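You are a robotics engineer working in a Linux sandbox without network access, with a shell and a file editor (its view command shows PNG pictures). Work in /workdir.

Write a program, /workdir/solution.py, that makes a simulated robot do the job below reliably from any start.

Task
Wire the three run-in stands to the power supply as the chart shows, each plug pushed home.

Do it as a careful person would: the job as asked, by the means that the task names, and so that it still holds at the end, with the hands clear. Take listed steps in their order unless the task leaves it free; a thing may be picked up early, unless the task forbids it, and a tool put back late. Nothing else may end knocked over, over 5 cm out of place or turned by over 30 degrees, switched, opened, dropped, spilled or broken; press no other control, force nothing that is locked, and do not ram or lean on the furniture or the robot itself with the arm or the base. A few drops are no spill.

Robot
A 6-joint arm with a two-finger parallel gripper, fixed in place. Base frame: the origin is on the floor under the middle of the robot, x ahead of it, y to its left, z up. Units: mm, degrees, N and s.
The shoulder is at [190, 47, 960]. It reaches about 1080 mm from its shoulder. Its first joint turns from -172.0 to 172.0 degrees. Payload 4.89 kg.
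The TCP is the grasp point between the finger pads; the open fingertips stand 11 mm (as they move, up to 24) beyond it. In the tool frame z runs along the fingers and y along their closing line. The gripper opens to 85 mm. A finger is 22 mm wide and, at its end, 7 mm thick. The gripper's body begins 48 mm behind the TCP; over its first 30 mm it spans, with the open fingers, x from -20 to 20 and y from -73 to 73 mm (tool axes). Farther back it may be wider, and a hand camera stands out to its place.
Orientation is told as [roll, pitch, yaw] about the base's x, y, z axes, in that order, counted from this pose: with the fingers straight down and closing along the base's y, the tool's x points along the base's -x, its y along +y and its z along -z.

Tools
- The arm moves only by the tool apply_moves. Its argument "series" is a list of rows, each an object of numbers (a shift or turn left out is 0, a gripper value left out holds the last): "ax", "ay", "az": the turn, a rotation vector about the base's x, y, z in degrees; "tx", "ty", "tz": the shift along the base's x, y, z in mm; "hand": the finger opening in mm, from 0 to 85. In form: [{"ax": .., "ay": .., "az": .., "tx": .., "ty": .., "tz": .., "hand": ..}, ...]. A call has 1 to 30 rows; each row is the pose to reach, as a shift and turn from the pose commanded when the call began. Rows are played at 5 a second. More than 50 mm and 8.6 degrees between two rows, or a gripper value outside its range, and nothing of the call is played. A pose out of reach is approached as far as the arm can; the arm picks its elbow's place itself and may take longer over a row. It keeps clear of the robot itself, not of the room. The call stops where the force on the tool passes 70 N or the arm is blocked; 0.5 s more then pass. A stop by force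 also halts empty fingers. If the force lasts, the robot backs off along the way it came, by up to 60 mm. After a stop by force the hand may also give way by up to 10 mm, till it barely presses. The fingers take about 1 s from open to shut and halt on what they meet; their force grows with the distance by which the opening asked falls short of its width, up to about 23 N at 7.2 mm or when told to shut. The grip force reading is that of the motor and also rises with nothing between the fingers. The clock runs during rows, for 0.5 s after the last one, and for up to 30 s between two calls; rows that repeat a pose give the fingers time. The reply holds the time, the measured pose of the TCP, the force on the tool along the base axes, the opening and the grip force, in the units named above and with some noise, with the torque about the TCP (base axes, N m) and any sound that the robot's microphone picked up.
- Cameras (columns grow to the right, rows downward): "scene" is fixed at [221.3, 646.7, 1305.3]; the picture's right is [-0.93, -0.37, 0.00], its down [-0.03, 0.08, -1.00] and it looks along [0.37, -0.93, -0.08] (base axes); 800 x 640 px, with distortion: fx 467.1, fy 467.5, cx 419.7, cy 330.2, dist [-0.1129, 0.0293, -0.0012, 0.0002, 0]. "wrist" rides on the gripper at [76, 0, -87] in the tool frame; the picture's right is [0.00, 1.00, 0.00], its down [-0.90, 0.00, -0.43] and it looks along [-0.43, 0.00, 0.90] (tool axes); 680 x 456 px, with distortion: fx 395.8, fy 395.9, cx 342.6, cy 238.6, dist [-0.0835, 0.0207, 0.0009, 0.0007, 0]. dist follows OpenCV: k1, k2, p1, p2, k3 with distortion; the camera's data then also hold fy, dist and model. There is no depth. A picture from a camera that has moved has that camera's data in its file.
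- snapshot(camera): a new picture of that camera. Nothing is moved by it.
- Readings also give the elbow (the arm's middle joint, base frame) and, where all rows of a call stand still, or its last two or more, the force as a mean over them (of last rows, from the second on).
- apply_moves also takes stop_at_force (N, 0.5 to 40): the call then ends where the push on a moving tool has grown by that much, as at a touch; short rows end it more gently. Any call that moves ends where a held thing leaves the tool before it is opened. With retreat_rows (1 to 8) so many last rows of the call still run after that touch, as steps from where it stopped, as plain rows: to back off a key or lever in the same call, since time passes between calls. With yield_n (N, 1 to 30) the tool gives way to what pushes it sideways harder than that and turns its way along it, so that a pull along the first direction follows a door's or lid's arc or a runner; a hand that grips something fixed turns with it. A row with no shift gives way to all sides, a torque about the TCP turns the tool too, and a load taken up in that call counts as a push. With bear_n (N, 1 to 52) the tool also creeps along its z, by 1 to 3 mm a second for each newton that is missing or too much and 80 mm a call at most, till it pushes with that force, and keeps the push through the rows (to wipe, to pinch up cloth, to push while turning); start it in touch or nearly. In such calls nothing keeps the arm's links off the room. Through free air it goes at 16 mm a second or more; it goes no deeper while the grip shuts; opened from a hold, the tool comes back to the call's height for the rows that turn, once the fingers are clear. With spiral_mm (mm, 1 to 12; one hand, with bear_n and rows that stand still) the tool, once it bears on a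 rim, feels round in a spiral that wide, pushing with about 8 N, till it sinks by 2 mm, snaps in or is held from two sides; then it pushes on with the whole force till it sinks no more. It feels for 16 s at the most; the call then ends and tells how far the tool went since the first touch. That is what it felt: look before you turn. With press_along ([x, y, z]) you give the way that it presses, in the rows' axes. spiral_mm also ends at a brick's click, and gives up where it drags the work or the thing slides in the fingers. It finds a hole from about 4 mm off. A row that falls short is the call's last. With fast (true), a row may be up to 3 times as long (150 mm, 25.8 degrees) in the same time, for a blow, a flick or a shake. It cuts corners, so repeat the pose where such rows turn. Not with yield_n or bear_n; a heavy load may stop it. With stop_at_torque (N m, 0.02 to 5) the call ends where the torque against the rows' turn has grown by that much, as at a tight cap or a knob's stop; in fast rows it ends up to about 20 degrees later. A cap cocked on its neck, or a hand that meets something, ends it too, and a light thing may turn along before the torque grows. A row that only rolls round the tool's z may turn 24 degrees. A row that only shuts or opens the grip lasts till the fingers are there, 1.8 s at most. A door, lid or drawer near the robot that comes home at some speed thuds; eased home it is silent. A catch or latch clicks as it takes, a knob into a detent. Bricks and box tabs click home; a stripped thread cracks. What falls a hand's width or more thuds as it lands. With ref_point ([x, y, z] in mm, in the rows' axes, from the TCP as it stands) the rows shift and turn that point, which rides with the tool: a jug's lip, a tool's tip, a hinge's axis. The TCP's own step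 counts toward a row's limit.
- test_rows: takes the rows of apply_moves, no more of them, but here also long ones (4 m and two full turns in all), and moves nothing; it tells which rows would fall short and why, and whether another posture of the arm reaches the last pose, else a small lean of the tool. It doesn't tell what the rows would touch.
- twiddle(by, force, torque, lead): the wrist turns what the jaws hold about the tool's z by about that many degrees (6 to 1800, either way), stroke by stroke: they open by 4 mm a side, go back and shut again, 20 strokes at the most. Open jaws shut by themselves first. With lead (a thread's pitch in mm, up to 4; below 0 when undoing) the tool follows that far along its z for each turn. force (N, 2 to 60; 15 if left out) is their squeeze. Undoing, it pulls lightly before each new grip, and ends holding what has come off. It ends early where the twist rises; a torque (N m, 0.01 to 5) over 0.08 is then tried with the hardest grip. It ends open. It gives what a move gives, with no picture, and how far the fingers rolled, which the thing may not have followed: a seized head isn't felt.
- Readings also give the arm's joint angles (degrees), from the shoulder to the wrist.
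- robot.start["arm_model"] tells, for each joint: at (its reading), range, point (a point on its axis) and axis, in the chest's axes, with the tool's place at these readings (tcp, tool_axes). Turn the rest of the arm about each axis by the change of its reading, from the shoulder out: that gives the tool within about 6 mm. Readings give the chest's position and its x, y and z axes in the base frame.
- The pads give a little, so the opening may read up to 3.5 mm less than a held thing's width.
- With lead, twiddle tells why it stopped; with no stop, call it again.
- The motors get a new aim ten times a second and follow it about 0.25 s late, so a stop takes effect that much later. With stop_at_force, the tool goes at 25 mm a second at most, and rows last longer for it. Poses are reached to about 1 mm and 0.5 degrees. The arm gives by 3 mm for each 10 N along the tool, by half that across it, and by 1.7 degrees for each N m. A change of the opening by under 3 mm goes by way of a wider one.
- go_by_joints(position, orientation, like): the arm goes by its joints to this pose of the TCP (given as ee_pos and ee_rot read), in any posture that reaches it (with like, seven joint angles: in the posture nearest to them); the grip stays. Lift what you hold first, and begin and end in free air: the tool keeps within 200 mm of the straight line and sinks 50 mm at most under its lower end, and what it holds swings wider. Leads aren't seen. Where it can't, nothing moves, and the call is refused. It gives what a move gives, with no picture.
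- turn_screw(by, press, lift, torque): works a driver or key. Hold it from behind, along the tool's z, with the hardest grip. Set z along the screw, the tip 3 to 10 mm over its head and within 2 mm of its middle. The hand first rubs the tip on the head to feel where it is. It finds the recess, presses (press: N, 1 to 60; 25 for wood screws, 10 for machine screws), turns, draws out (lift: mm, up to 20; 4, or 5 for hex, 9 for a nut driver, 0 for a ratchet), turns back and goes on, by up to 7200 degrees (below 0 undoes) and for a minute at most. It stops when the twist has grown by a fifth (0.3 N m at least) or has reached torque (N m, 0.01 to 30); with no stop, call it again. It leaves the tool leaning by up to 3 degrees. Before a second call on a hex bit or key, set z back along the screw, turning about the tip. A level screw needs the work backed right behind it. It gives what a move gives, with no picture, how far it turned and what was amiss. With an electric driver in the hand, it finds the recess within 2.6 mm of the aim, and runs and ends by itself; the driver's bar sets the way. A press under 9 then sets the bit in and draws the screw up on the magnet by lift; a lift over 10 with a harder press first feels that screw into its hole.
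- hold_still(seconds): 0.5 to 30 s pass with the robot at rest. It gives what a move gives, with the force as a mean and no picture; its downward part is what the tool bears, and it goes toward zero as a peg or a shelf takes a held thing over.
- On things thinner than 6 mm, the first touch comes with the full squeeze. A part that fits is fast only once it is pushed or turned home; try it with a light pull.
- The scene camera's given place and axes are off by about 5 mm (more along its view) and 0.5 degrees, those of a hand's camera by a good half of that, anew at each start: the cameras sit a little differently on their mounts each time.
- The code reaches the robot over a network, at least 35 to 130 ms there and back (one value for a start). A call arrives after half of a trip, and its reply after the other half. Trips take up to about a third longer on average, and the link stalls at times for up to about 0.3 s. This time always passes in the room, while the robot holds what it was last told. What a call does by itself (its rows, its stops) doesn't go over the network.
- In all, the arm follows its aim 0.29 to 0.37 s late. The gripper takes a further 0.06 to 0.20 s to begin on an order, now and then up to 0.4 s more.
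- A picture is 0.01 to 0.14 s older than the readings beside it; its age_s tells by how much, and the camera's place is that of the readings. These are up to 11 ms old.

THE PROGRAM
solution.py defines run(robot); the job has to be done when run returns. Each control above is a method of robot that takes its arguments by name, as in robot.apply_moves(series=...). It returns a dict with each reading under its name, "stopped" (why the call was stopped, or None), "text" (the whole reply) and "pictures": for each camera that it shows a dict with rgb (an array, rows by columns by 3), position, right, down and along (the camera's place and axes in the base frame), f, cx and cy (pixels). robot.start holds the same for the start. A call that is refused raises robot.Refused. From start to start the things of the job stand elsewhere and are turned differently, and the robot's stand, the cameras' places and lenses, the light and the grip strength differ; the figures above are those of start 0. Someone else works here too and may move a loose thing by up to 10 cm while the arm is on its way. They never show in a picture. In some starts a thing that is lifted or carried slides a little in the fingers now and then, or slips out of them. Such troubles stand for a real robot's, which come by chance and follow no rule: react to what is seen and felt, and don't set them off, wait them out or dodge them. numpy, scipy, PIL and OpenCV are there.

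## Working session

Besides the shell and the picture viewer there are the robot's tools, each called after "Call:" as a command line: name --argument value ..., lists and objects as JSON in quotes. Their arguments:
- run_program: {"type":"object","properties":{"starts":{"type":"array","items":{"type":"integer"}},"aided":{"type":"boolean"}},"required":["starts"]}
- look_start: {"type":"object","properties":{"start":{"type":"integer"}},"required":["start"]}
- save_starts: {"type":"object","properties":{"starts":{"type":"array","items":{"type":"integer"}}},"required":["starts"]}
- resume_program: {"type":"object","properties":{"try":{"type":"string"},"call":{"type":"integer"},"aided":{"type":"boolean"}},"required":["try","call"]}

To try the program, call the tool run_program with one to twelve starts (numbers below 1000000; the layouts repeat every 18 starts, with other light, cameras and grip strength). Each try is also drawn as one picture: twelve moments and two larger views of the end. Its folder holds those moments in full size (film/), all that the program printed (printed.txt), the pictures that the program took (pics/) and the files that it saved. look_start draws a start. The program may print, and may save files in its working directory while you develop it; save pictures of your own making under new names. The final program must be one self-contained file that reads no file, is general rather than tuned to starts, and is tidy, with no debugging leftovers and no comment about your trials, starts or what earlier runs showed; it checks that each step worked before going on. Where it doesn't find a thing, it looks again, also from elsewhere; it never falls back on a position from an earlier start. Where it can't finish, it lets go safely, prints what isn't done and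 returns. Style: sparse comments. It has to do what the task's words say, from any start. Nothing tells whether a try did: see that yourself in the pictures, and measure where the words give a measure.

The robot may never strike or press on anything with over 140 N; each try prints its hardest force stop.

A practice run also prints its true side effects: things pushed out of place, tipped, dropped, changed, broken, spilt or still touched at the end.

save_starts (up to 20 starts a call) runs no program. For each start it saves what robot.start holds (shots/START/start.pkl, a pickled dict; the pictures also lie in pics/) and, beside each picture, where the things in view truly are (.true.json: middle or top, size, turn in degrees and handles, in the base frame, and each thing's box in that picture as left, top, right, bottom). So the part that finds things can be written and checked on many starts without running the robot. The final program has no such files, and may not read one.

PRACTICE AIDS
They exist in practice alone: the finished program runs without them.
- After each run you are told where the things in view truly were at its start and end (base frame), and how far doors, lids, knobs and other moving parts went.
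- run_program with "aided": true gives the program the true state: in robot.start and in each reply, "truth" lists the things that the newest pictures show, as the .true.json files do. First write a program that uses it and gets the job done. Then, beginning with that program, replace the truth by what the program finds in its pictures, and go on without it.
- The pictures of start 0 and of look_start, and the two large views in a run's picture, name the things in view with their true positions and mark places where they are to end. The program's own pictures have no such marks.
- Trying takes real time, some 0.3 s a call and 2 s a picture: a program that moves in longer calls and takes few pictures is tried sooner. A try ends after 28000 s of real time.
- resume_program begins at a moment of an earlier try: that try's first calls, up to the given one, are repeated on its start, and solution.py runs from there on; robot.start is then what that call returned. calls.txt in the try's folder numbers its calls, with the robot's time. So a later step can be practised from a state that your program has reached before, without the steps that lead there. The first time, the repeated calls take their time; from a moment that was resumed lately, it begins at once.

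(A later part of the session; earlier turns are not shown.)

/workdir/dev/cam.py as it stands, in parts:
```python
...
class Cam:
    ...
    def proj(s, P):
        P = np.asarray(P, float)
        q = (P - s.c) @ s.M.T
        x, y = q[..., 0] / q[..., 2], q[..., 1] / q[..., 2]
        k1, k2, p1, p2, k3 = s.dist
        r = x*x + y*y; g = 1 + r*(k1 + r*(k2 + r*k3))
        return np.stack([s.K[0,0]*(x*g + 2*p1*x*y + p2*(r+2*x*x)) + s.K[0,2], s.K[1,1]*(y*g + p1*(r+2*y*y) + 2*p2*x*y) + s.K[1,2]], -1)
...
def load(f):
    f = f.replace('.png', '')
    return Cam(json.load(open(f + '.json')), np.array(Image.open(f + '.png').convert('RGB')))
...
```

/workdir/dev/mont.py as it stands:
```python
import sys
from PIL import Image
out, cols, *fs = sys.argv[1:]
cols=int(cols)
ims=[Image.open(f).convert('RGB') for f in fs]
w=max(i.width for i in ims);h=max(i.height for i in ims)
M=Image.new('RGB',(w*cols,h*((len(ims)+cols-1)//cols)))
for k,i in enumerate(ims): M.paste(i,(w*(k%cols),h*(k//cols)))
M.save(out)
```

View /workdir/pics/a.png

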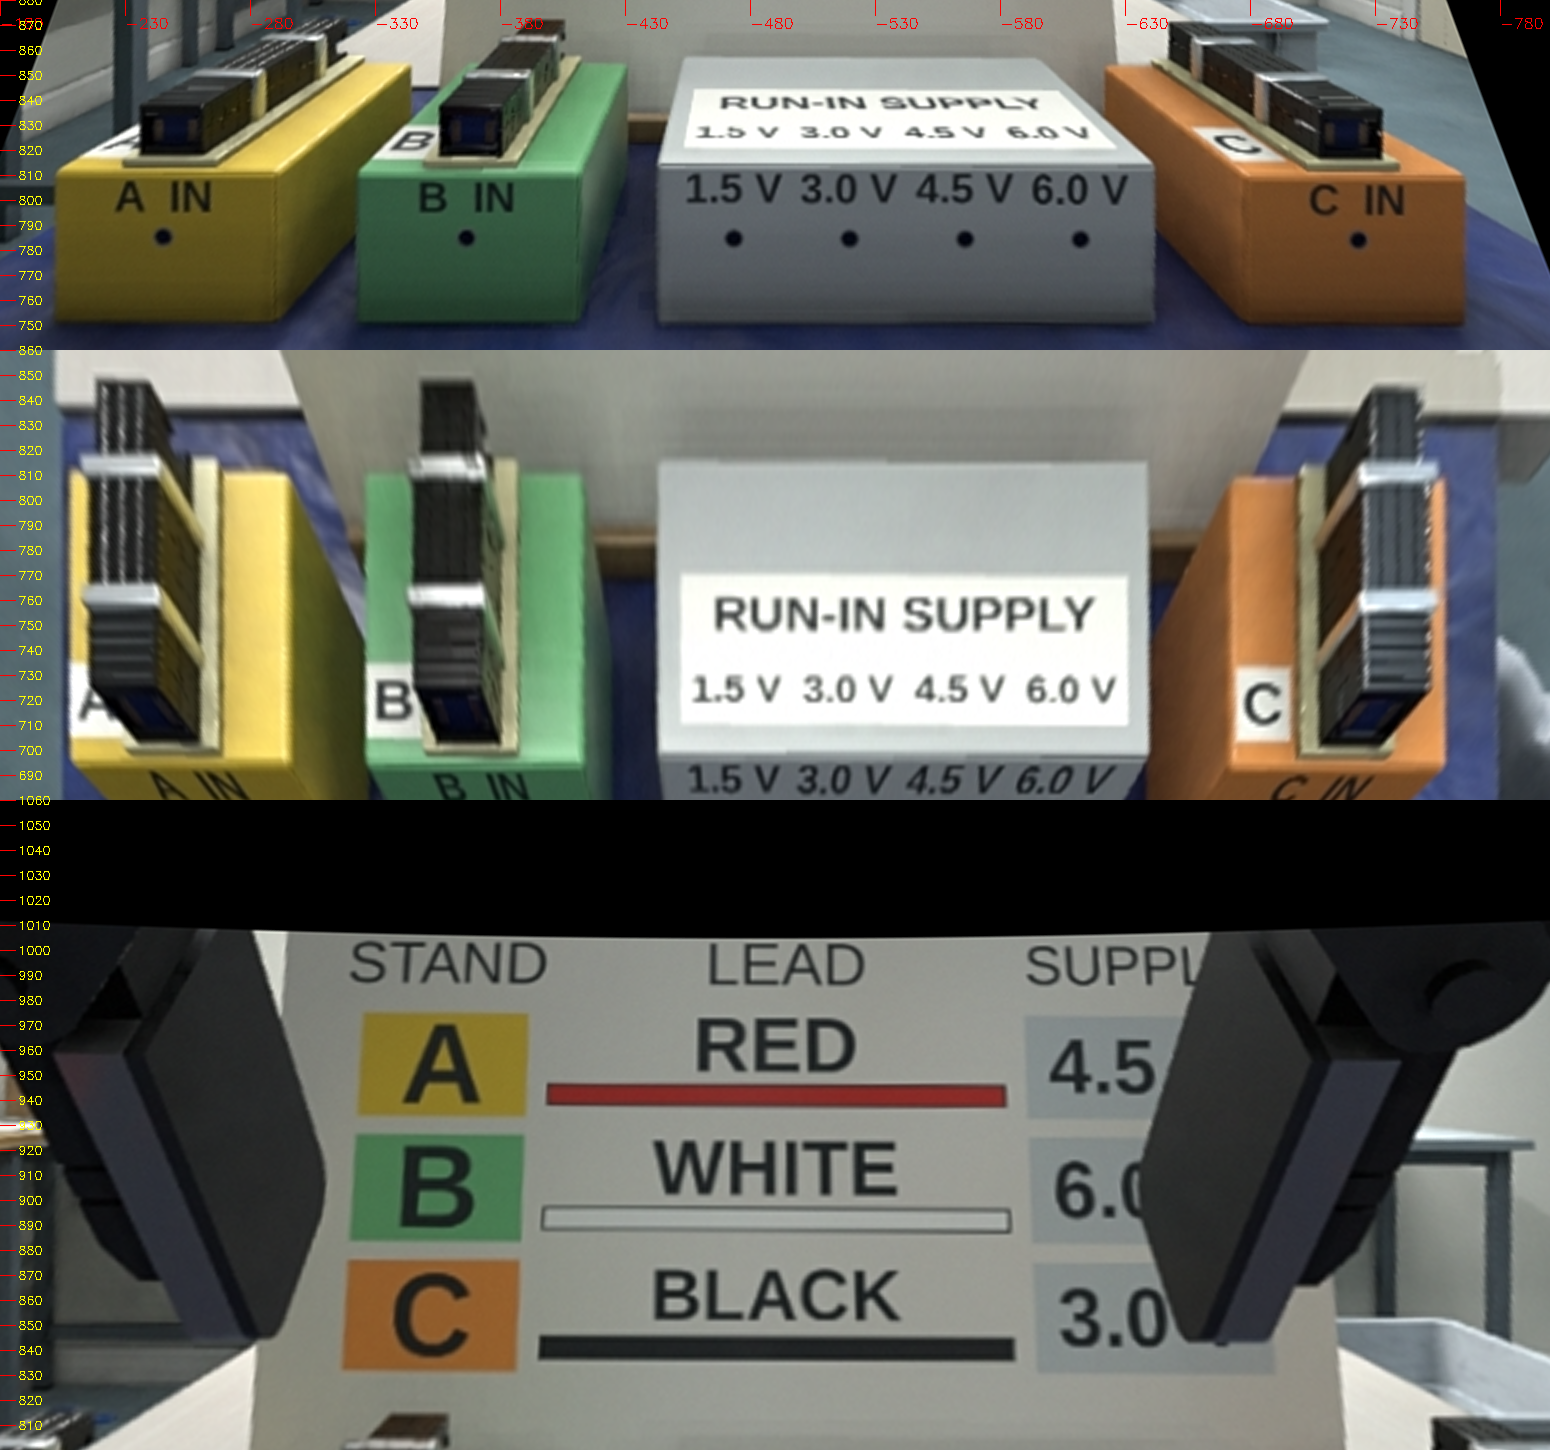

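View /workdir/pics/b.png

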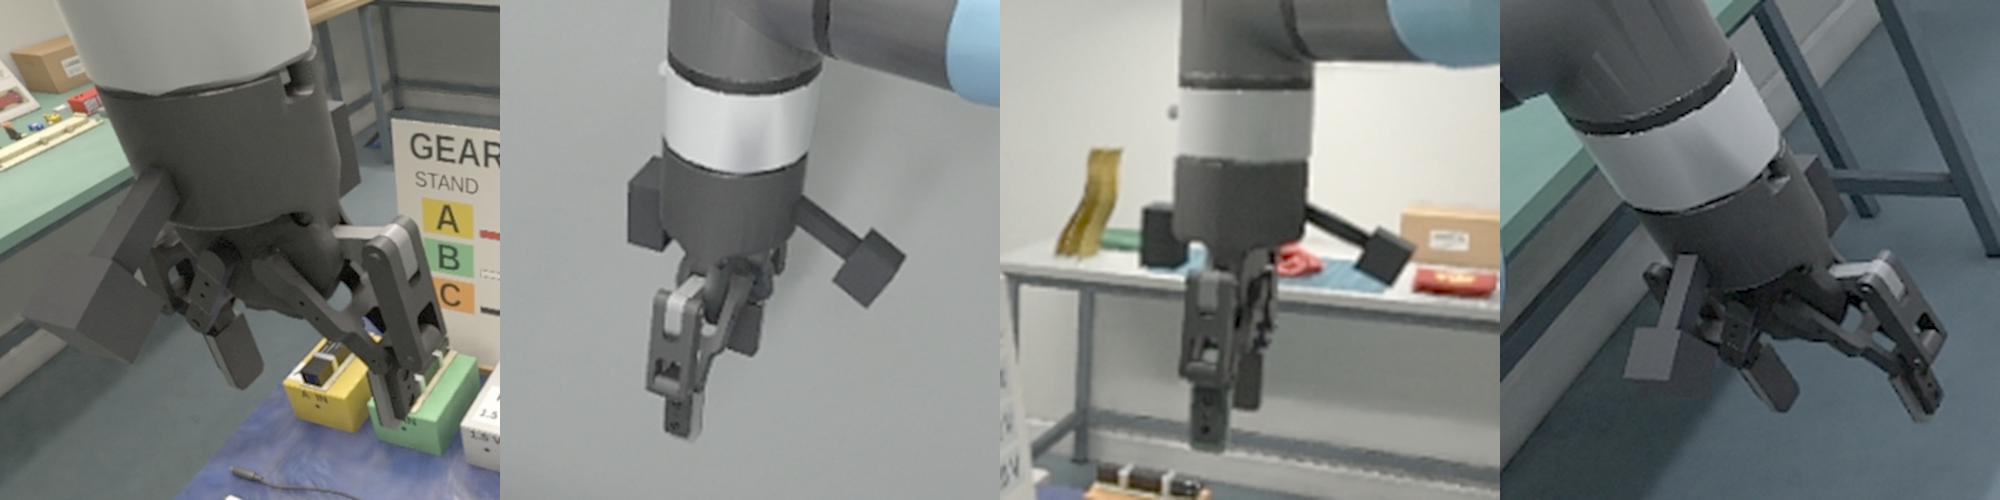

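```bash
cd /workdir; cat > dev/t3.py <<'EOF'
from cam import *
import pickle
from scipy import ndimage as ni
from PIL import Image
out=[]
for s in range(18):
    st=pickle.load(open(f'shots/{s}/start.pkl','rb'))
    c=Cam(st['pictures']['scene'])
    a,b=np.meshgrid(np.arange(-1200,1200,8.),np.arange(-400,1300,8.))
    P=np.stack([b,a,np.full_like(a,750)],-1)
    q=(P-c.c)@c.M.T
    ok=(q[...,2]>100)&(np.hypot(q[...,0],q[...,1])<1.5*q[...,2])
    m=c.proj(P).astype(np.float32); m[~ok]=-9
    I=cv2.remap(cv2.GaussianBlur(c.rgb,(0,0),1.5),m[...,0],m[...,1],cv2.INTER_LINEAR).astype(float)
    R,G,B=I.transpose(2,0,1)
    blue=((B-G)/(B+G+10)>0.17)&(B>R*1.25)&(np.hypot(a,b)<1200)
    blue=ni.binary_opening(ni.binary_closing(blue,iterations=2),iterations=2)
    L,n=ni.label(blue); k=1+np.argmax(np.bincount(L.ravel())[1:])
    print(s,P[L==k].mean(0).round(),(L==k).sum()*64/1e6, sorted(np.bincount(L.ravel())[1:]*64/1e6)[-2:])
    I[ni.binary_dilation(L==k)&(L!=k)]=(255,0,0)
    out.append(I.astype(np.uint8)[::-1,::-1])
Image.fromarray(np.vstack([np.hstack(out[i:i+6]) for i in (0,6,12)])).save('pics/a.png')
EOF
python3 dev/t3.py
```

```text
0 [ 583. -386.  750.] 0.19296 [np.float64(0.19296)]
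1 [ 536. -296.  750.] 0.12704 [np.float64(0.002816), np.float64(0.12704)]
2 [ 482. -382.  750.] 0.193024 [np.float64(0.193024)]
3 [ 625. -729.  750.] 0.045696 [np.float64(0.040192), np.float64(0.045696)]
4 [ 437. -421.  750.] 0.227712 [np.float64(0.227712)]
5 [ 581. -327.  750.] 0.201984 [np.float64(0.201984)]
6 [627. 385. 750.] 0.147584 [np.float64(0.147584)]
7 [ 674. -660.  750.] 0.026624 [np.float64(0.019584), np.float64(0.026624)]
8 [ 550. -328.  750.] 0.134208 [np.float64(0.007552), np.float64(0.134208)]
9 [ 598. -349.  750.] 0.107008 [np.float64(0.001536), np.float64(0.107008)]
10 [ 483. -401.  750.] 0.204096 [np.float64(0.001728), np.float64(0.204096)]
11 [ 588. -253.  750.] 0.117952 [np.float64(0.008512), np.float64(0.117952)]
12 [ 535. -382.  750.] 0.210752 [np.float64(0.00384), np.float64(0.210752)]
13 [ 640. -249.  750.] 0.029888 [np.float64(0.011456), np.float64(0.029888)]
14 [ 544. -314.  750.] 0.220288 [np.float64(0.220288)]
15 [ 784. -195.  750.] 0.148864 [np.float64(0.00544), np.float64(0.148864)]
16 [ 513. -588.  750.] 0.19872 [np.float64(0.001344), np.float64(0.19872)]
17 [ 490. -546.  750.] 0.211392 [np.float64(0.211392)]
```

View /workdir/pics/a.png

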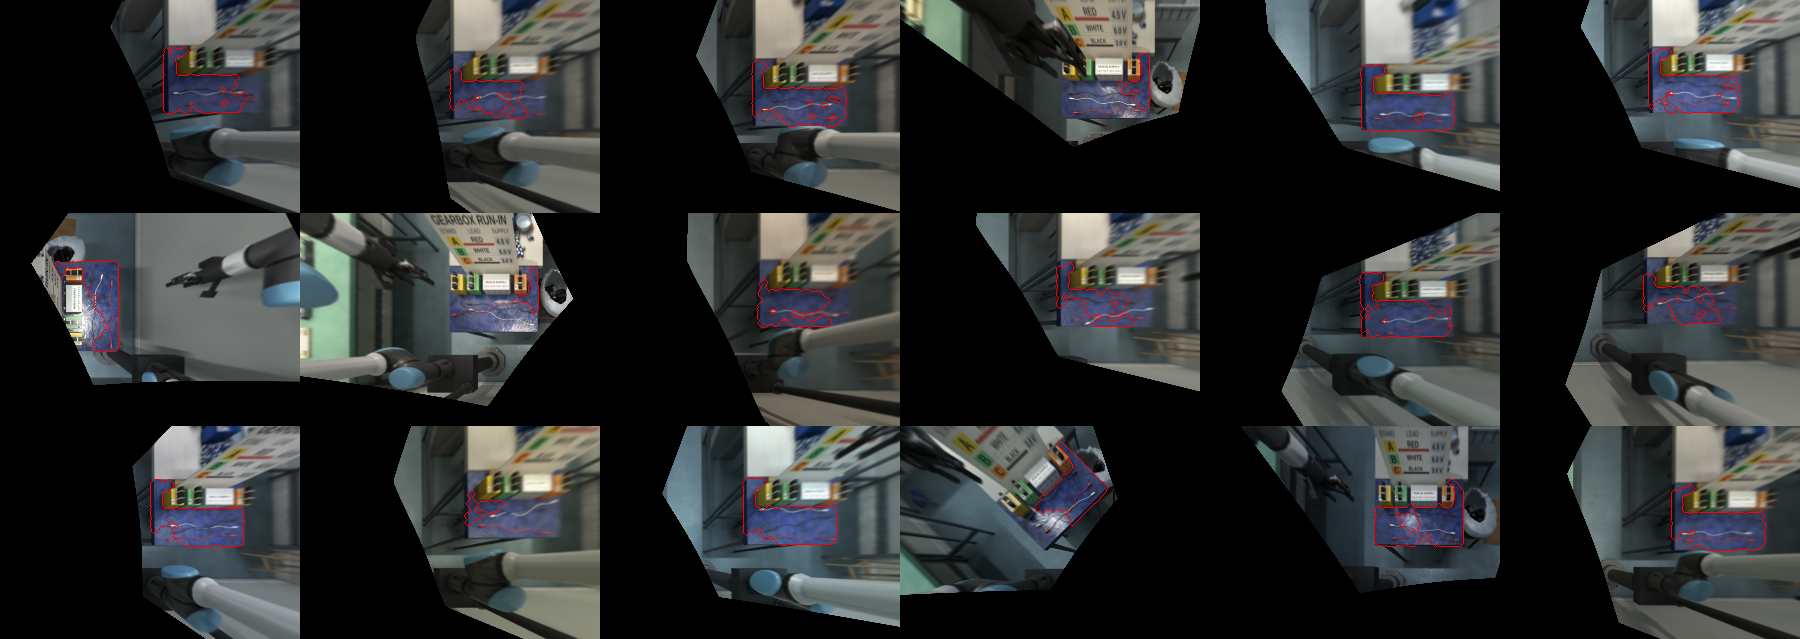

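```bash
cd /workdir; mkdir -p src; cat > src/10_core.py <<'EOF'
"""Wire the run-in stands to the supply as the chart shows."""
import itertools
import math

import cv2
import numpy as np
from scipy import ndimage, optimize
from scipy.spatial.transform import Rotation

# Bench frame: origin on the table under the middle of the supply's face, x into the boxes, y left.
STANDS = {'A': 'yellow', 'B': 'green', 'C': 'orange'}
OUTLETS = ('1.5 V', '3.0 V', '4.5 V', '6.0 V')
SOCKET_Y = {'A': 294.0, 'B': 174.0, '1.5 V': 69.0, '3.0 V': 23.0, '4.5 V': -23.0, '6.0 V': -69.0, 'C': -181.0}
SOCKET_Z = 36.0
BENCH_HEIGHT = 750.0
LEADS = ('red', 'white', 'black')

DOWN = np.diag([-1.0, 1.0, -1.0])
UP = np.array([0.0, 0.0, 1.0])


class Trouble(Exception):
    pass


def turn(yaw=0.0, roll=0.0, pitch=0.0):
    return Rotation.from_euler('ZXY', [yaw, roll, pitch], degrees=True).as_matrix()


def heading(yaw):
    return np.array([math.cos(math.radians(yaw)), math.sin(math.radians(yaw)), 0.0])


def wrap(angle):
    return (angle + 180.0) % 360.0 - 180.0


def unit(v):
    return v / np.linalg.norm(v, axis=-1, keepdims=True)


def grid(*axes):
    return np.stack(np.meshgrid(*axes, indexing='ij'), -1).astype(float)


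class Frame:
    def __init__(self, origin, yaw):
        self.origin, self.yaw, self.axes = np.array(origin, float), yaw, turn(yaw)

    def world(self, p):
        return self.origin + np.asarray(p, float) @ self.axes.T

    def local(self, p):
        return (np.asarray(p, float) - self.origin) @ self.axes


class View:
    """A picture with its camera."""

    def __init__(self, picture, balance=1.0):
        self.rgb = picture['rgb'].astype(np.float32) * np.float32(balance)
        self.eye = np.array(picture['position'], float)
        u, _, vt = np.linalg.svd(np.array([picture[k] for k in ('right', 'down', 'along')], float))
        self.axes = u @ vt
        self.focus = np.array([picture['f'], picture.get('fy', picture['f'])])
        self.centre = np.array([picture['cx'], picture['cy']])
        self.dist = np.array(picture.get('dist', np.zeros(5)), float)
        self.given = self.eye, self.axes
        self.hidden = np.zeros(self.rgb.shape[:2], np.uint8)

    def correct(self, fix):
        """Apply a mounting error: a shift (mm) and a turn (degrees) in the camera's own axes."""
        eye, axes = self.given
        self.eye = eye + fix[:3] @ axes
        self.axes = Rotation.from_rotvec(fix[3:], degrees=True).as_matrix() @ axes
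        return self

    def project(self, points):
        q = (np.asarray(points, float) - self.eye) @ self.axes.T
        depth = np.maximum(q[..., 2], 1.0)
        x, y = np.clip(q[..., 0] / depth, -3, 3), np.clip(q[..., 1] / depth, -3, 3)
        k1, k2, p1, p2, k3 = self.dist
        r = np.minimum(x * x + y * y, 2.0)
        g = 1 + r * (k1 + r * (k2 + r * k3))
        bent = np.stack([x * g + 2 * p1 * x * y + p2 * (r + 2 * x * x),
                         y * g + 2 * p2 * x * y + p1 * (r + 2 * y * y)], -1)
        return np.where(q[..., 2:] > 1.0, bent * self.focus + self.centre, -99.0)

    def sample(self, points):
        """The colours at these points, and whether each is in sight."""
        uv = self.project(points).astype(np.float32)
        shape = uv.shape[:-1]
        uv = uv.reshape(shape[0], -1, 2)
        colour = cv2.remap(self.rgb, uv, None, cv2.INTER_LINEAR, borderMode=cv2.BORDER_REPLICATE)
        hidden = cv2.remap(self.hidden, uv, None, cv2.INTER_NEAREST, borderValue=1)
        return colour.reshape(shape + (3,)), hidden.reshape(shape) == 0

    def hit(self, point, anchor, normal):
        """Where the line of sight through a point meets a plane."""
        ray = np.asarray(point, float) - self.eye
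        return self.eye + ray * (((anchor - self.eye) @ normal) / (ray @ normal))[..., None]


def paints(rgb):
    hue, sat, val = np.moveaxis(cv2.cvtColor(np.ascontiguousarray(rgb, np.float32), cv2.COLOR_RGB2HSV), -1, 0)
    lit = val > 25
    return {'yellow': lit & (hue > 38) & (hue < 66) & (sat > 0.4),
            'orange': lit & (hue > 14) & (hue < 36) & (sat > 0.45),
            'green': lit & (hue > 95) & (hue < 160) & (sat > 0.25),
            'blue': lit & (hue > 215) & (hue < 255) & (sat > 0.25)}


def grey_balance(rgb):
    pixels = rgb.reshape(-1, 3).astype(float) + 1
    pixels = pixels[(pixels.max(1) < 250) & (pixels.sum(1) > np.median(pixels.sum(1)))]
    cast = np.median(pixels / pixels.mean(1, keepdims=True), 0)
    return cast.mean() / cast


def find_row(view):
    """The rough bench frame, from the stands' colours with the blue table before them."""
    cell = 8.0
    floor = grid(np.arange(-700, 1300, cell), np.arange(-1300, 1300, cell), [BENCH_HEIGHT + 50])[:, :, 0]
    rgb, seen = view.sample(floor)
    share = {name: cv2.GaussianBlur((mask & seen).astype(np.float32), (0, 0), (60 if name == 'blue' else 25) / cell)
             for name, mask in paints(rgb).items()}
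    marks = [(STANDS[s], (50, SOCKET_Y[s], 0)) for s in STANDS] + [('blue', (-130, 60, 0))]
    best = 0.0, None
    for yaw in np.arange(-180, 180, 2.0):
        score = np.hypot(floor[..., 0], floor[..., 1]) < 1200
        for name, place in marks:
            dx, dy, _ = turn(yaw) @ place / cell
            moved = cv2.warpAffine(share[name], np.float32([[1, 0, -dy], [0, 1, -dx]]), score.shape[::-1])
            score = score * moved ** 0.25
        at = np.unravel_index(score.argmax(), score.shape)
        if score[at] > best[0]:
            best = score[at], Frame([*floor[at][:2], BENCH_HEIGHT], yaw)
    return best
EOF
cat > src/20_arm.py <<'EOF'


class Arm:
    """Moves by (yaw, roll, pitch): the roll is about the level line that the yaw points along."""

    def __init__(self, robot):
        self.robot = robot
        model = robot.start['arm_model']
        point, axis = np.array(model['point']), np.array(model['axis'])
        tcp, along = np.array(model['tcp']), np.array(model['tool_axes'][2])
        self.shoulder = point[0] + robot.start['chest position']
        self.tool_length = (tcp - point[5]) @ along
        wrist = tcp - self.tool_length * along
        self.side_offset = (wrist - point[0]) @ axis[1]
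        self.wrist_offset = abs((wrist - point[4]) @ axis[5])
        self.span = sum(np.linalg.norm(np.cross(point[b] - point[a], axis[1])) for a, b in ((1, 3), (3, 4)))
        self.note(robot.start)

    def note(self, reply):
        self.reply = reply
        self.place = np.array(reply['ee_pos'], float)
        attitude = Rotation.from_euler('xyz', reply['ee_rot'], degrees=True)
        self.axes = attitude.as_matrix() @ DOWN
        self.angles = attitude.as_euler('ZXY', degrees=True)
        joints = reply['joint angles']
        self.angles[0] += 360 * round((joints[0] - joints[6] - self.angles[0]) / 360)
        self.opening = reply['gripper_width']
        return reply

    def posture(self, place, angles):
        """How far the arm is from being stretched out (mm), and its first and last joint (degrees)."""
        axes = turn(*angles) @ DOWN
        wrist = place - self.tool_length * axes[:, 2] - self.shoulder
        radius = max(math.hypot(wrist[0], wrist[1]), self.side_offset + 1)
        first = math.degrees(math.atan2(wrist[1], wrist[0]) - math.asin(self.side_offset / radius))
        side = heading(first + 90)
        outward = unit(np.cross(axes[:, 2], side))
        stretch = np.linalg.norm(np.cross(wrist - self.wrist_offset * outward, side))
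        last = math.degrees(math.atan2(-outward @ axes[:, 1], -outward @ axes[:, 0]))
        return self.span - stretch, first, -last

    def reaches(self, place, angles, spare=15.0):
        slack, _, last = self.posture(place, angles)
        return spare < slack < self.span - 170 and abs(last) < 168

    def play(self, rows, **options):
        series = [dict(zip(('tx', 'ty', 'tz', 'ax', 'ay', 'az', 'hand'), map(float, row))) for row in rows]
        return self.note(self.robot.apply_moves(series=series, **options))

    def go(self, place, angles=None, hand=None, step=45.0, swing=8.0, rest=0, **options):
        """Go in a straight line; True if nothing stopped the arm."""
        place = np.array(place, float)
        angles = np.array(self.angles if angles is None else angles, float)
        _, first, last = self.posture(place, angles)
        angles[0] += 360 * round((first - last - angles[0]) / 360)
        while True:
            shift, change = place - self.place, angles - self.angles
            count = max(1, math.ceil(np.linalg.norm(shift) / step), math.ceil(1.2 * np.linalg.norm(change) / swing))
            rows = []
            for k in range(1, min(count, 26) + 1):
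                spin = Rotation.from_matrix(turn(*self.angles + change * k / count) @ turn(*self.angles).T)
                rows.append([*shift * k / count, *spin.as_rotvec(degrees=True)] + ([] if hand is None else [hand]))
                if np.linalg.norm(change) * k / count > 150:
                    break
            done = len(rows) == count
            if self.play(rows + rows[-1:] * (rest if done else 0), **options)['stopped']:
                return False
            if done:
                return True

    def settle(self, place, angles=None, **options):
        for _ in range(4):
            if not self.go(place, angles, rest=2, **options):
                return False
            if np.linalg.norm(self.place - place) < 0.5:
                break
        return True

    def grip(self, opening):
        self.play([[0, 0, 0, 0, 0, 0, opening]] * 2)
        return self.opening
EOF
cat > dev/collect.py <<'EOF'

CAMERA = np.array([76.0, 0.0, -87.0])
SIGHT = np.array([-0.33, 0.0, 0.944])

def aim(arm, target, distance, angles):
    angles = np.array(angles, float)
    outward = unit((target - arm.shoulder) * [1, 1, 0]) @ turn(angles[0])
    for lean in range(0, 60, 4):
        leaning = angles + [0, lean * outward[1], -lean * outward[0]]
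        place = target - turn(*leaning) @ DOWN @ (CAMERA + distance * SIGHT)
        if arm.reaches(place, leaning, 25):
            return place, leaning
    raise Trouble('no view')

def run(robot):
    import pickle
    arm = Arm(robot)
    scene = robot.start['pictures']['scene']
    score, row = find_row(View(scene, grey_balance(scene['rgb'])))
    log = {'row': (row.origin, row.yaw), 'shots': []}
    def look(name, target, distance, angles, hand=None):
        p, a = aim(arm, row.world(target), distance, np.array(angles) + [row.yaw, 0, 0])
        ok = arm.go(p, a, hand=hand, rest=3)
        r = robot.snapshot(camera='wrist')
        log['shots'].append((name, arm.place, arm.axes, arm.opening, r['pictures']['wrist'], r.get('truth')))
        print(name, ok, (arm.place - p).round(1), np.round(arm.posture(arm.place, arm.angles)), arm.reply['joint angles'][::6], a.round())
    arm.go([*arm.place[:2], max(arm.place[2], 1100)])
    look('chart', (170, 40, 140), 440, (0, 0, -42))
    look('s', (0, 50, 36), 380, (0, 0, -35))
    look('s', (0, -70, 36), 270, (-30, 0, -25))
    look('s', (0, -40, 36), 240, (0, -15, -15))
    look('s', (0, 170, 36), 270, (30, 0, -25))
    look('s', (0, 200, 36), 240, (-10, 0, -12))
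    for y in (270, 60, -150):
        look('t', (-110, y, 0), 400, (0, 0, 0))
    pickle.dump(log, open('log.pkl', 'wb'))
EOF
cat src/10_core.py src/20_arm.py dev/collect.py > solution.py
cat > dev/t4.py <<'EOF'
import sys; sys.path.insert(0,'/workdir')
from solution import *
import pickle,time
class Rb: pass
for s in range(18):
    st=pickle.load(open(f'shots/{s}/start.pkl','rb'))
    sc=st['pictures']['scene']; t=time.time()
    q,row=find_row(View(sc,grey_balance(sc['rgb'])))
    r=Rb(); r.start=st; a=Arm(r)
    print(s,round(float(q),2),row.origin,row.yaw,grey_balance(sc['rgb']).round(2),round(time.time()-t,2),np.round(a.posture(a.place,a.angles),1),st['joint angles'][::6],a.angles.round(), [[round(a.posture(row.world((-18,-181,55)),(row.yaw,ro,pi))[0]) for ro in (0,-15,-30)] for pi in (0,-15)])
print(a.tool_length,a.side_offset,a.wrist_offset,a.span,a.shoulder)
EOF
python3 dev/t4.py
```

```text
0 0.72 [ 652. -524.  750.] 0.0 [1.02 0.98 1.  ] 0.84 [269.1 -70.  -70. ] [-70.0, -70.0] [0. 0. 0.] [[13, 61, 99], [53, 98, 133]]
1 0.69 [ 604. -412.  750.] 0.0 [0.98 0.97 1.05] 0.8 [332.2 -59.5 -59.5] [-59.5, -59.5] [0. 0. 0.] [[130, 177, 214], [172, 217, 250]]
2 0.7 [ 548. -420.  750.] 0.0 [0.96 0.97 1.07] 0.76 [ 244.3 -104.9 -104.9] [-104.9, -104.9] [0. 0. 0.] [[160, 210, 249], [199, 246, 282]]
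3 0.67 [ 604. -516.  750.] -2.0 [1.01 0.98 1.02] 0.76 [219.1 -66.9 -66.9] [-66.8, -66.8] [0. 0. 0.] [[54, 102, 141], [93, 139, 174]]
4 0.67 [ 588. -516.  750.] 0.0 [1.02 0.97 1.  ] 0.76 [221.5 -72.3 -72.3] [-72.3, -72.3] [0. 0. 0.] [[59, 109, 149], [96, 144, 181]]
5 0.71 [ 724. -404.  750.] 0.0 [1.02 0.97 1.01] 0.76 [219.5 -86.7 -86.7] [-86.7, -86.7] [0. 0. 0.] [[51, 93, 125], [98, 137, 165]]
6 0.13 [612. 588. 750.] 90.0 [1.02 0.98 1.  ] 0.75 [291.7  -4.   -4. ] [-4.0, -4.0] [0. 0. 0.] [[-6, 43, 82], [32, 78, 114]]
7 0.67 [ 604. -420.  750.] -2.0 [1.02 0.98 1.  ] 0.76 [308.6 -36.8 -36.8] [-36.8, -36.8] [0. 0. 0.] [[129, 175, 211], [172, 215, 248]]
8 0.72 [ 636. -452.  750.] 0.0 [0.94 0.97 1.11] 0.77 [226.7 -94.  -94. ] [-94.0, -94.0] [0. 0. 0.] [[79, 126, 163], [121, 165, 198]]
9 0.67 [ 724. -484.  750.] 0.0 [0.98 0.97 1.05] 0.76 [280.3 -24.4 -24.4] [-24.4, -24.4] [0. 0. 0.] [[-5, 40, 75], [39, 80, 112]]
10 0.69 [ 628. -500.  750.] 2.0 [1.03 0.96 1.01] 0.77 [312.1 -45.9 -45.9] [-45.9, -45.9] [ 0. -0.  0.] [[43, 92, 132], [81, 128, 164]]
11 0.66 [ 740. -364.  750.] 0.0 [0.98 0.97 1.05] 0.78 [242.7 -11.9 -11.9] [-11.9, -12.0] [0. 0. 0.] [[65, 105, 135], [114, 150, 177]]
12 0.73 [ 668. -412.  750.] 2.0 [1.04 0.98 0.98] 0.77 [292.  -73.6 -73.6] [-73.6, -73.6] [0. 0. 0.] [[81, 127, 162], [124, 167, 199]]
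13 0.71 [ 652. -516.  750.] 0.0 [0.96 0.95 1.1 ] 0.77 [203.1 -74.4 -74.4] [-74.4, -74.4] [0. 0. 0.] [[19, 67, 105], [59, 104, 139]]
14 0.71 [ 604. -348.  750.] 0.0 [1.08 0.96 0.97] 0.77 [268.2 -19.  -19. ] [-19.0, -19.0] [0. 0. 0.] [[177, 222, 256], [222, 264, 295]]
15 0.81 [764. -76. 750.] 46.0 [1.05 0.97 0.98] 0.75 [326.4  -5.2  -5.2] [-5.2, -5.2] [0. 0. 0.] [[73, 128, 171], [104, 156, 197]]
16 0.53 [ 596. -620.  750.] 2.0 [1.18 0.98 0.88] 0.77 [365.4 -43.7 -43.7] [-43.8, -43.8] [ 0. -0.  0.] [[-36, 17, 60], [-4, 47, 86]]
17 0.7 [ 636. -588.  750.] 0.0 [1.   0.97 1.04] 0.78 [ 330.7 -108.7 -108.7] [-108.7, -108.7] [0. 0. 0.] [[-28, 22, 62], [8, 56, 92]]
242.00321 133.9717225440512 100.0697437971195 816.8457811721264 [5.970e+01 1.000e-01 9.602e+02]
```

```bash
cd /workdir; sed -i 's/^def find_row(view):/def find_row(view, height):/; s/\[BENCH_HEIGHT + 50\]/[BENCH_HEIGHT + height]/' src/10_core.py
python3 - <<'EOF'
s=open('dev/collect.py').read()
s=s.replace("grey_balance(scene['rgb'])))","grey_balance(scene['rgb'])), 30)")
s=s.replace("    look('chart'","""    look('over', (30, 50, 50), 520, (0, 0, 0))
    old = row
    score2, row = find_row(View(log['shots'][-1][4]), 50)
    print(score, old.origin, old.yaw, score2, row.origin, row.yaw)
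    log['row'] = (row.origin, row.yaw)
    look('chart'""")
open('dev/collect.py','w').write(s)
EOF
cat src/10_core.py src/20_arm.py dev/collect.py > solution.py
```

```text
(no output)
```

Call:
run_program --starts '[0,4,6,16]' --aided true

```text
start 0: the program ran to its end; ended at 28 s after 21 calls; force stops 0; side effects: none; picture: runs/004_start0/film.png
truly, at the start (base frame, mm): red lead middle [485.0, -545.0, 751.0]; red plug middle [464.0, -296.0, 754.0], turned 4.0 degrees; red plug middle [499.0, -794.0, 754.0], turned -176.0 degrees; white lead middle [557.0, -430.0, 751.0]; white plug middle [550.0, -181.0, 754.0], turned 1.0 degrees; white plug middle [556.0, -681.0, 754.0], turned -179.0 degrees; black lead middle [574.0, -523.0, 752.0]; black plug middle [576.0, -270.0, 754.0], turned -4.0 degrees; black plug middle [539.0, -768.0, 754.0], turned 176.0 degrees
truly, at the end (base frame, mm): red lead middle [485.0, -545.0, 751.0]; red plug middle [464.0, -296.0, 754.0], turned 4.0 degrees; red plug middle [499.0, -794.0, 754.0], turned -176.0 degrees; white lead middle [557.0, -430.0, 751.0]; white plug middle [550.0, -181.0, 754.0], turned 1.0 degrees; white plug middle [556.0, -681.0, 754.0], turned -179.0 degrees; black lead middle [574.0, -523.0, 752.0]; black plug middle [576.0, -270.0, 754.0], turned -4.0 degrees; black plug middle [539.0, -768.0, 754.0], turned 176.0 degrees; run-in chart middle [889.0, -501.0, 902.0], turned -90.0 degrees
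over True [-0.5  3.9  1.8] [ 28. -54. -52.] [-53.6, -51.7] [-2.  0.  0.]
0.71521926 [ 660. -556.  750.] -2.0 0.44464457 [ 732. -572.  750.] 2.0
chart True [ 1.7 -3.8 -1. ] [181. -64. -60.] [-64.4, -59.7] [  2.   0. -42.]
s True [ 0.3  0.6 -1.7] [263. -70. -68.] [-70.1, -68.5] [  2.   0. -35.]
s True [-0.8 -1.7 -1.5] [149. -58. -27.] [-57.7, -27.2] [-28.   0. -25.]
s True [-1.  -0.1  2.7] [137. -53. -56.] [-52.6, -55.7] [  2. -15. -15.]
s True [2.  0.8 1.4] [186. -55. -87.] [-55.1, -87.1] [ 32.   0. -25.]
s True [-1.4  0.4 -1.6] [216. -43. -34.] [-43.0, -34.3] [ -8.   0. -12.]
t True [-0.2 -0.8 -0.7] [248. -45. -47.] [-45.2, -47.3] [2. 0. 0.]
t True [2.  2.4 0.6] [127. -56. -58.] [-56.3, -58.4] [2. 0. 0.]
t True [-1.6  0.2 -1.5] [ 52. -65. -67.] [-64.7, -66.5] [ 2. -6. -5.]

start 4: the program ran to its end; ended at 27 s after 21 calls; force stops 0; side effects: none; picture: runs/004_start4/film.png
truly, at the start (base frame, mm): red lead middle [341.0, -456.0, 751.0]; red plug middle [350.0, -206.0, 754.0], turned -3.0 degrees; red plug middle [324.0, -705.0, 754.0], turned 177.0 degrees; white lead middle [381.0, -504.0, 751.0]; white plug middle [382.0, -255.0, 754.0], turned -1.0 degrees; white plug middle [373.0, -754.0, 754.0], turned 179.0 degrees; black lead middle [527.0, -483.0, 751.0]; black plug middle [519.0, -234.0, 754.0], turned 1.0 degrees; black plug middle [528.0, -733.0, 754.0], turned -179.0 degrees; run-in chart middle [738.0, -500.0, 902.0], turned -90.0 degrees
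truly, at the end (base frame, mm): red lead middle [341.0, -456.0, 751.0]; red plug middle [350.0, -206.0, 754.0], turned -3.0 degrees; red plug middle [324.0, -705.0, 754.0], turned 177.0 degrees; white lead middle [381.0, -504.0, 751.0]; white plug middle [382.0, -255.0, 754.0], turned -1.0 degrees; white plug middle [373.0, -754.0, 754.0], turned 179.0 degrees; black lead middle [527.0, -483.0, 751.0]; black plug middle [519.0, -234.0, 754.0], turned 1.0 degrees; black plug middle [528.0, -733.0, 754.0], turned -179.0 degrees; run-in chart middle [738.0, -500.0, 902.0], turned -90.0 degrees
over True [-0.5  0.3  0.9] [ 57. -59. -59.] [-58.6, -58.6] [0. 0. 0.]
0.67320085 [ 596. -564.  750.] 0.0 0.2963645 [ 572. -508.  750.] -4.0
chart True [ 0.5 -0.5 -0.5] [327. -76. -66.] [-75.8, -66.0] [ -4.   0. -42.]
s True [0.4 0.2 0.6] [409. -84. -78.] [-83.9, -77.6] [ -4.   0. -35.]
s True [ 0.8 -0.4 -0.3] [308. -66. -30.] [-66.3, -30.2] [-34.   0. -25.]
s True [-1.5  0.3 -0.3] [299. -60. -57.] [-60.0, -56.9] [ -4. -15. -15.]
s True [-1.  -0.3 -0.1] [342. -64. -90.] [-63.7, -89.7] [ 26.   0. -25.]
s True [ 1.1  0.9 -0. ] [363. -47. -33.] [-47.4, -33.0] [-14.   0. -12.]
t True [ 0.1  0.4 -0.4] [372. -50. -46.] [-49.9, -46.1] [-4.  0.  0.]
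t True [-0.8 -2.2 -0.8] [268. -65. -61.] [-65.3, -60.9] [-4.  0.  0.]
t True [0.8 0.8 0.3] [123. -73. -69.] [-73.0, -69.1] [-4.  0.  0.]

start 6: the program ran to its end; ended at 29 s after 21 calls; force stops 0; side effects: none; picture: runs/004_start6/film.png
truly, at the start (base frame, mm): red lead middle [484.0, 313.0, 751.0]; red plug middle [235.0, 310.0, 754.0], turned 90.0 degrees; red plug middle [734.0, 308.0, 754.0], turned -91.0 degrees; white lead middle [547.0, 459.0, 752.0]; white plug middle [307.0, 518.0, 754.0], turned -101.0 degrees; white plug middle [786.0, 387.0, 754.0], turned 76.0 degrees; black lead middle [523.0, 460.0, 751.0]; black plug middle [273.0, 450.0, 754.0], turned 86.0 degrees; black plug middle [770.0, 468.0, 754.0], turned -92.0 degrees
truly, at the end (base frame, mm): red lead middle [484.0, 313.0, 751.0]; red plug middle [235.0, 310.0, 754.0], turned 90.0 degrees; red plug middle [734.0, 308.0, 754.0], turned -91.0 degrees; white lead middle [547.0, 459.0, 752.0]; white plug middle [307.0, 518.0, 754.0], turned -101.0 degrees; white plug middle [786.0, 387.0, 754.0], turned 76.0 degrees; black lead middle [523.0, 460.0, 751.0]; black plug middle [273.0, 450.0, 754.0], turned 86.0 degrees; black plug middle [770.0, 468.0, 754.0], turned -92.0 degrees
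over True [-1.4  1.5 -0.2] [ 26.  34. -58.] [33.9, -57.8] [92.  0.  0.]
0.1726452 [636. 580. 750.] 92.0 0.38811526 [628. 572. 750.] 88.0
chart True [ 1.2  0.2 -0.5] [248.  18. -64.] [18.1, -64.3] [ 88.   0. -42.]
s True [-0.9 -0.7 -0. ] [332.  11. -74.] [11.3, -73.6] [ 88.   0. -35.]
s True [-1.1  0.6 -1.2] [223.  26. -29.] [26.0, -29.5] [ 58.   0. -25.]
s True [ 0.4 -0.4  0.8] [211.  32. -57.] [31.6, -57.4] [ 88. -15. -15.]
s True [ 1.4  0.5 -0. ] [260.  28. -89.] [28.4, -89.5] [118.   0. -25.]
s True [-0.5  1.1 -0.4] [289.  42. -35.] [42.1, -35.4] [ 78.   0. -12.]
t True [-1.4 -1.4 -0.5] [313.  40. -48.] [39.7, -48.5] [88.  0.  0.]
t True [-2.   2.2 -0.7] [194.  27. -61.] [27.4, -60.7] [88.  0.  0.]
t True [ 2.4 -1.9  1.5] [ 39.  20. -68.] [19.8, -67.9] [88.  0.  0.]

start 16: the program ran to its end; ended at 28 s after 21 calls; force stops 0; side effects: none; picture: runs/004_start16/film.png
truly, at the start (base frame, mm): red lead middle [397.0, -605.0, 751.0]; red plug middle [400.0, -355.0, 754.0], turned -1.0 degrees; red plug middle [386.0, -855.0, 754.0], turned 178.0 degrees; white lead middle [478.0, -580.0, 751.0]; white plug middle [505.0, -332.0, 754.0], turned -7.0 degrees; white plug middle [443.0, -827.0, 754.0], turned 173.0 degrees; black lead middle [597.0, -576.0, 751.0]; black plug middle [597.0, -327.0, 754.0], turned -1.0 degrees; black plug middle [590.0, -826.0, 754.0], turned 179.0 degrees
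truly, at the end (base frame, mm): red lead middle [397.0, -605.0, 751.0]; red plug middle [400.0, -355.0, 754.0], turned -1.0 degrees; red plug middle [386.0, -855.0, 754.0], turned 178.0 degrees; white lead middle [478.0, -580.0, 751.0]; white plug middle [505.0, -332.0, 754.0], turned -7.0 degrees; white plug middle [443.0, -827.0, 754.0], turned 173.0 degrees; black lead middle [597.0, -576.0, 751.0]; black plug middle [597.0, -327.0, 754.0], turned -1.0 degrees; black plug middle [590.0, -826.0, 754.0], turned 179.0 degrees
over True [ 3.9  0.7 -1.1] [ 57. -61. -63.] [-60.7, -63.0] [ 2. -3. -3.]
0.5620764 [ 612. -620.  750.] 2.0 0.45557243 [ 636. -604.  750.] -10.0
chart True [-2.5 -0.9  2.6] [245. -71. -53.] [-70.9, -52.7] [-10.   0. -42.]
s True [ 1.4 -1.4  4.6] [328. -77. -62.] [-76.7, -62.3] [-10.   0. -35.]
s True [ 0.   3.  -4.5] [208. -64. -22.] [-63.6, -21.9] [-40.   0. -25.]
s True [-2.8 -2.7 -0.1] [186. -59. -50.] [-58.7, -50.2] [-10. -15. -15.]
s True [0.3 1.1 2.9] [240. -61. -80.] [-60.9, -79.9] [ 20.   0. -25.]
s True [ 1.2 -2.4 -2. ] [244. -47. -27.] [-47.3, -26.6] [-20.   0. -12.]
t True [ 1.1 -0.  -1.5] [275. -48. -38.] [-47.8, -37.9] [-10.   0.   0.]
t True [-1.4  1.2  1.5] [177. -62. -52.] [-62.3, -52.4] [-10.   0.   0.]
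t True [-1.5  0.9  2.7] [ 39. -71. -61.] [-71.4, -61.5] [-10.   0.   0.]
```

```bash
cd /workdir; for d in $(ls -d runs/* | tail -4); do echo $d; cat $d/printed.txt; done; d=$(ls -d runs/* | tail -1); python3 dev/mont.py pics/m.png 4 $(ls $d/pics/*wrist.png | tail -n +2)
```

```text
runs/004_start0
over True [-0.5  3.9  1.8] [ 28. -54. -52.] [-53.6, -51.7] [-2.  0.  0.]
0.71521926 [ 660. -556.  750.] -2.0 0.44464457 [ 732. -572.  750.] 2.0
chart True [ 1.7 -3.8 -1. ] [181. -64. -60.] [-64.4, -59.7] [  2.   0. -42.]
s True [ 0.3  0.6 -1.7] [263. -70. -68.] [-70.1, -68.5] [  2.   0. -35.]
s True [-0.8 -1.7 -1.5] [149. -58. -27.] [-57.7, -27.2] [-28.   0. -25.]
s True [-1.  -0.1  2.7] [137. -53. -56.] [-52.6, -55.7] [  2. -15. -15.]
s True [2.  0.8 1.4] [186. -55. -87.] [-55.1, -87.1] [ 32.   0. -25.]
s True [-1.4  0.4 -1.6] [216. -43. -34.] [-43.0, -34.3] [ -8.   0. -12.]
t True [-0.2 -0.8 -0.7] [248. -45. -47.] [-45.2, -47.3] [2. 0. 0.]
t True [2.  2.4 0.6] [127. -56. -58.] [-56.3, -58.4] [2. 0. 0.]
t True [-1.6  0.2 -1.5] [ 52. -65. -67.] [-64.7, -66.5] [ 2. -6. -5.]
runs/004_start16
over True [ 3.9  0.7 -1.1] [ 57. -61. -63.] [-60.7, -63.0] [ 2. -3. -3.]
0.5620764 [ 612. -620.  750.] 2.0 0.45557243 [ 636. -604.  750.] -10.0
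chart True [-2.5 -0.9  2.6] [245. -71. -53.] [-70.9, -52.7] [-10.   0. -42.]
s True [ 1.4 -1.4  4.6] [328. -77. -62.] [-76.7, -62.3] [-10.   0. -35.]
s True [ 0.   3.  -4.5] [208. -64. -22.] [-63.6, -21.9] [-40.   0. -25.]
s True [-2.8 -2.7 -0.1] [186. -59. -50.] [-58.7, -50.2] [-10. -15. -15.]
s True [0.3 1.1 2.9] [240. -61. -80.] [-60.9, -79.9] [ 20.   0. -25.]
s True [ 1.2 -2.4 -2. ] [244. -47. -27.] [-47.3, -26.6] [-20.   0. -12.]
t True [ 1.1 -0.  -1.5] [275. -48. -38.] [-47.8, -37.9] [-10.   0.   0.]
t True [-1.4  1.2  1.5] [177. -62. -52.] [-62.3, -52.4] [-10.   0.   0.]
t True [-1.5  0.9  2.7] [ 39. -71. -61.] [-71.4, -61.5] [-10.   0.   0.]
runs/004_start4
over True [-0.5  0.3  0.9] [ 57. -59. -59.] [-58.6, -58.6] [0. 0. 0.]
0.67320085 [ 596. -564.  750.] 0.0 0.2963645 [ 572. -508.  750.] -4.0
chart True [ 0.5 -0.5 -0.5] [327. -76. -66.] [-75.8, -66.0] [ -4.   0. -42.]
s True [0.4 0.2 0.6] [409. -84. -78.] [-83.9, -77.6] [ -4.   0. -35.]
s True [ 0.8 -0.4 -0.3] [308. -66. -30.] [-66.3, -30.2] [-34.   0. -25.]
s True [-1.5  0.3 -0.3] [299. -60. -57.] [-60.0, -56.9] [ -4. -15. -15.]
s True [-1.  -0.3 -0.1] [342. -64. -90.] [-63.7, -89.7] [ 26.   0. -25.]
s True [ 1.1  0.9 -0. ] [363. -47. -33.] [-47.4, -33.0] [-14.   0. -12.]
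t True [ 0.1  0.4 -0.4] [372. -50. -46.] [-49.9, -46.1] [-4.  0.  0.]
t True [-0.8 -2.2 -0.8] [268. -65. -61.] [-65.3, -60.9] [-4.  0.  0.]
t True [0.8 0.8 0.3] [123. -73. -69.] [-73.0, -69.1] [-4.  0.  0.]
runs/004_start6
over True [-1.4  1.5 -0.2] [ 26.  34. -58.] [33.9, -57.8] [92.  0.  0.]
0.1726452 [636. 580. 750.] 92.0 0.38811526 [628. 572. 750.] 88.0
chart True [ 1.2  0.2 -0.5] [248.  18. -64.] [18.1, -64.3] [ 88.   0. -42.]
s True [-0.9 -0.7 -0. ] [332.  11. -74.] [11.3, -73.6] [ 88.   0. -35.]
s True [-1.1  0.6 -1.2] [223.  26. -29.] [26.0, -29.5] [ 58.   0. -25.]
s True [ 0.4 -0.4  0.8] [211.  32. -57.] [31.6, -57.4] [ 88. -15. -15.]
s True [ 1.4  0.5 -0. ] [260.  28. -89.] [28.4, -89.5] [118.   0. -25.]
s True [-0.5  1.1 -0.4] [289.  42. -35.] [42.1, -35.4] [ 78.   0. -12.]
t True [-1.4 -1.4 -0.5] [313.  40. -48.] [39.7, -48.5] [88.  0.  0.]
t True [-2.   2.2 -0.7] [194.  27. -61.] [27.4, -60.7] [88.  0.  0.]
t True [ 2.4 -1.9  1.5] [ 39.  20. -68.] [19.8, -67.9] [88.  0.  0.]
```

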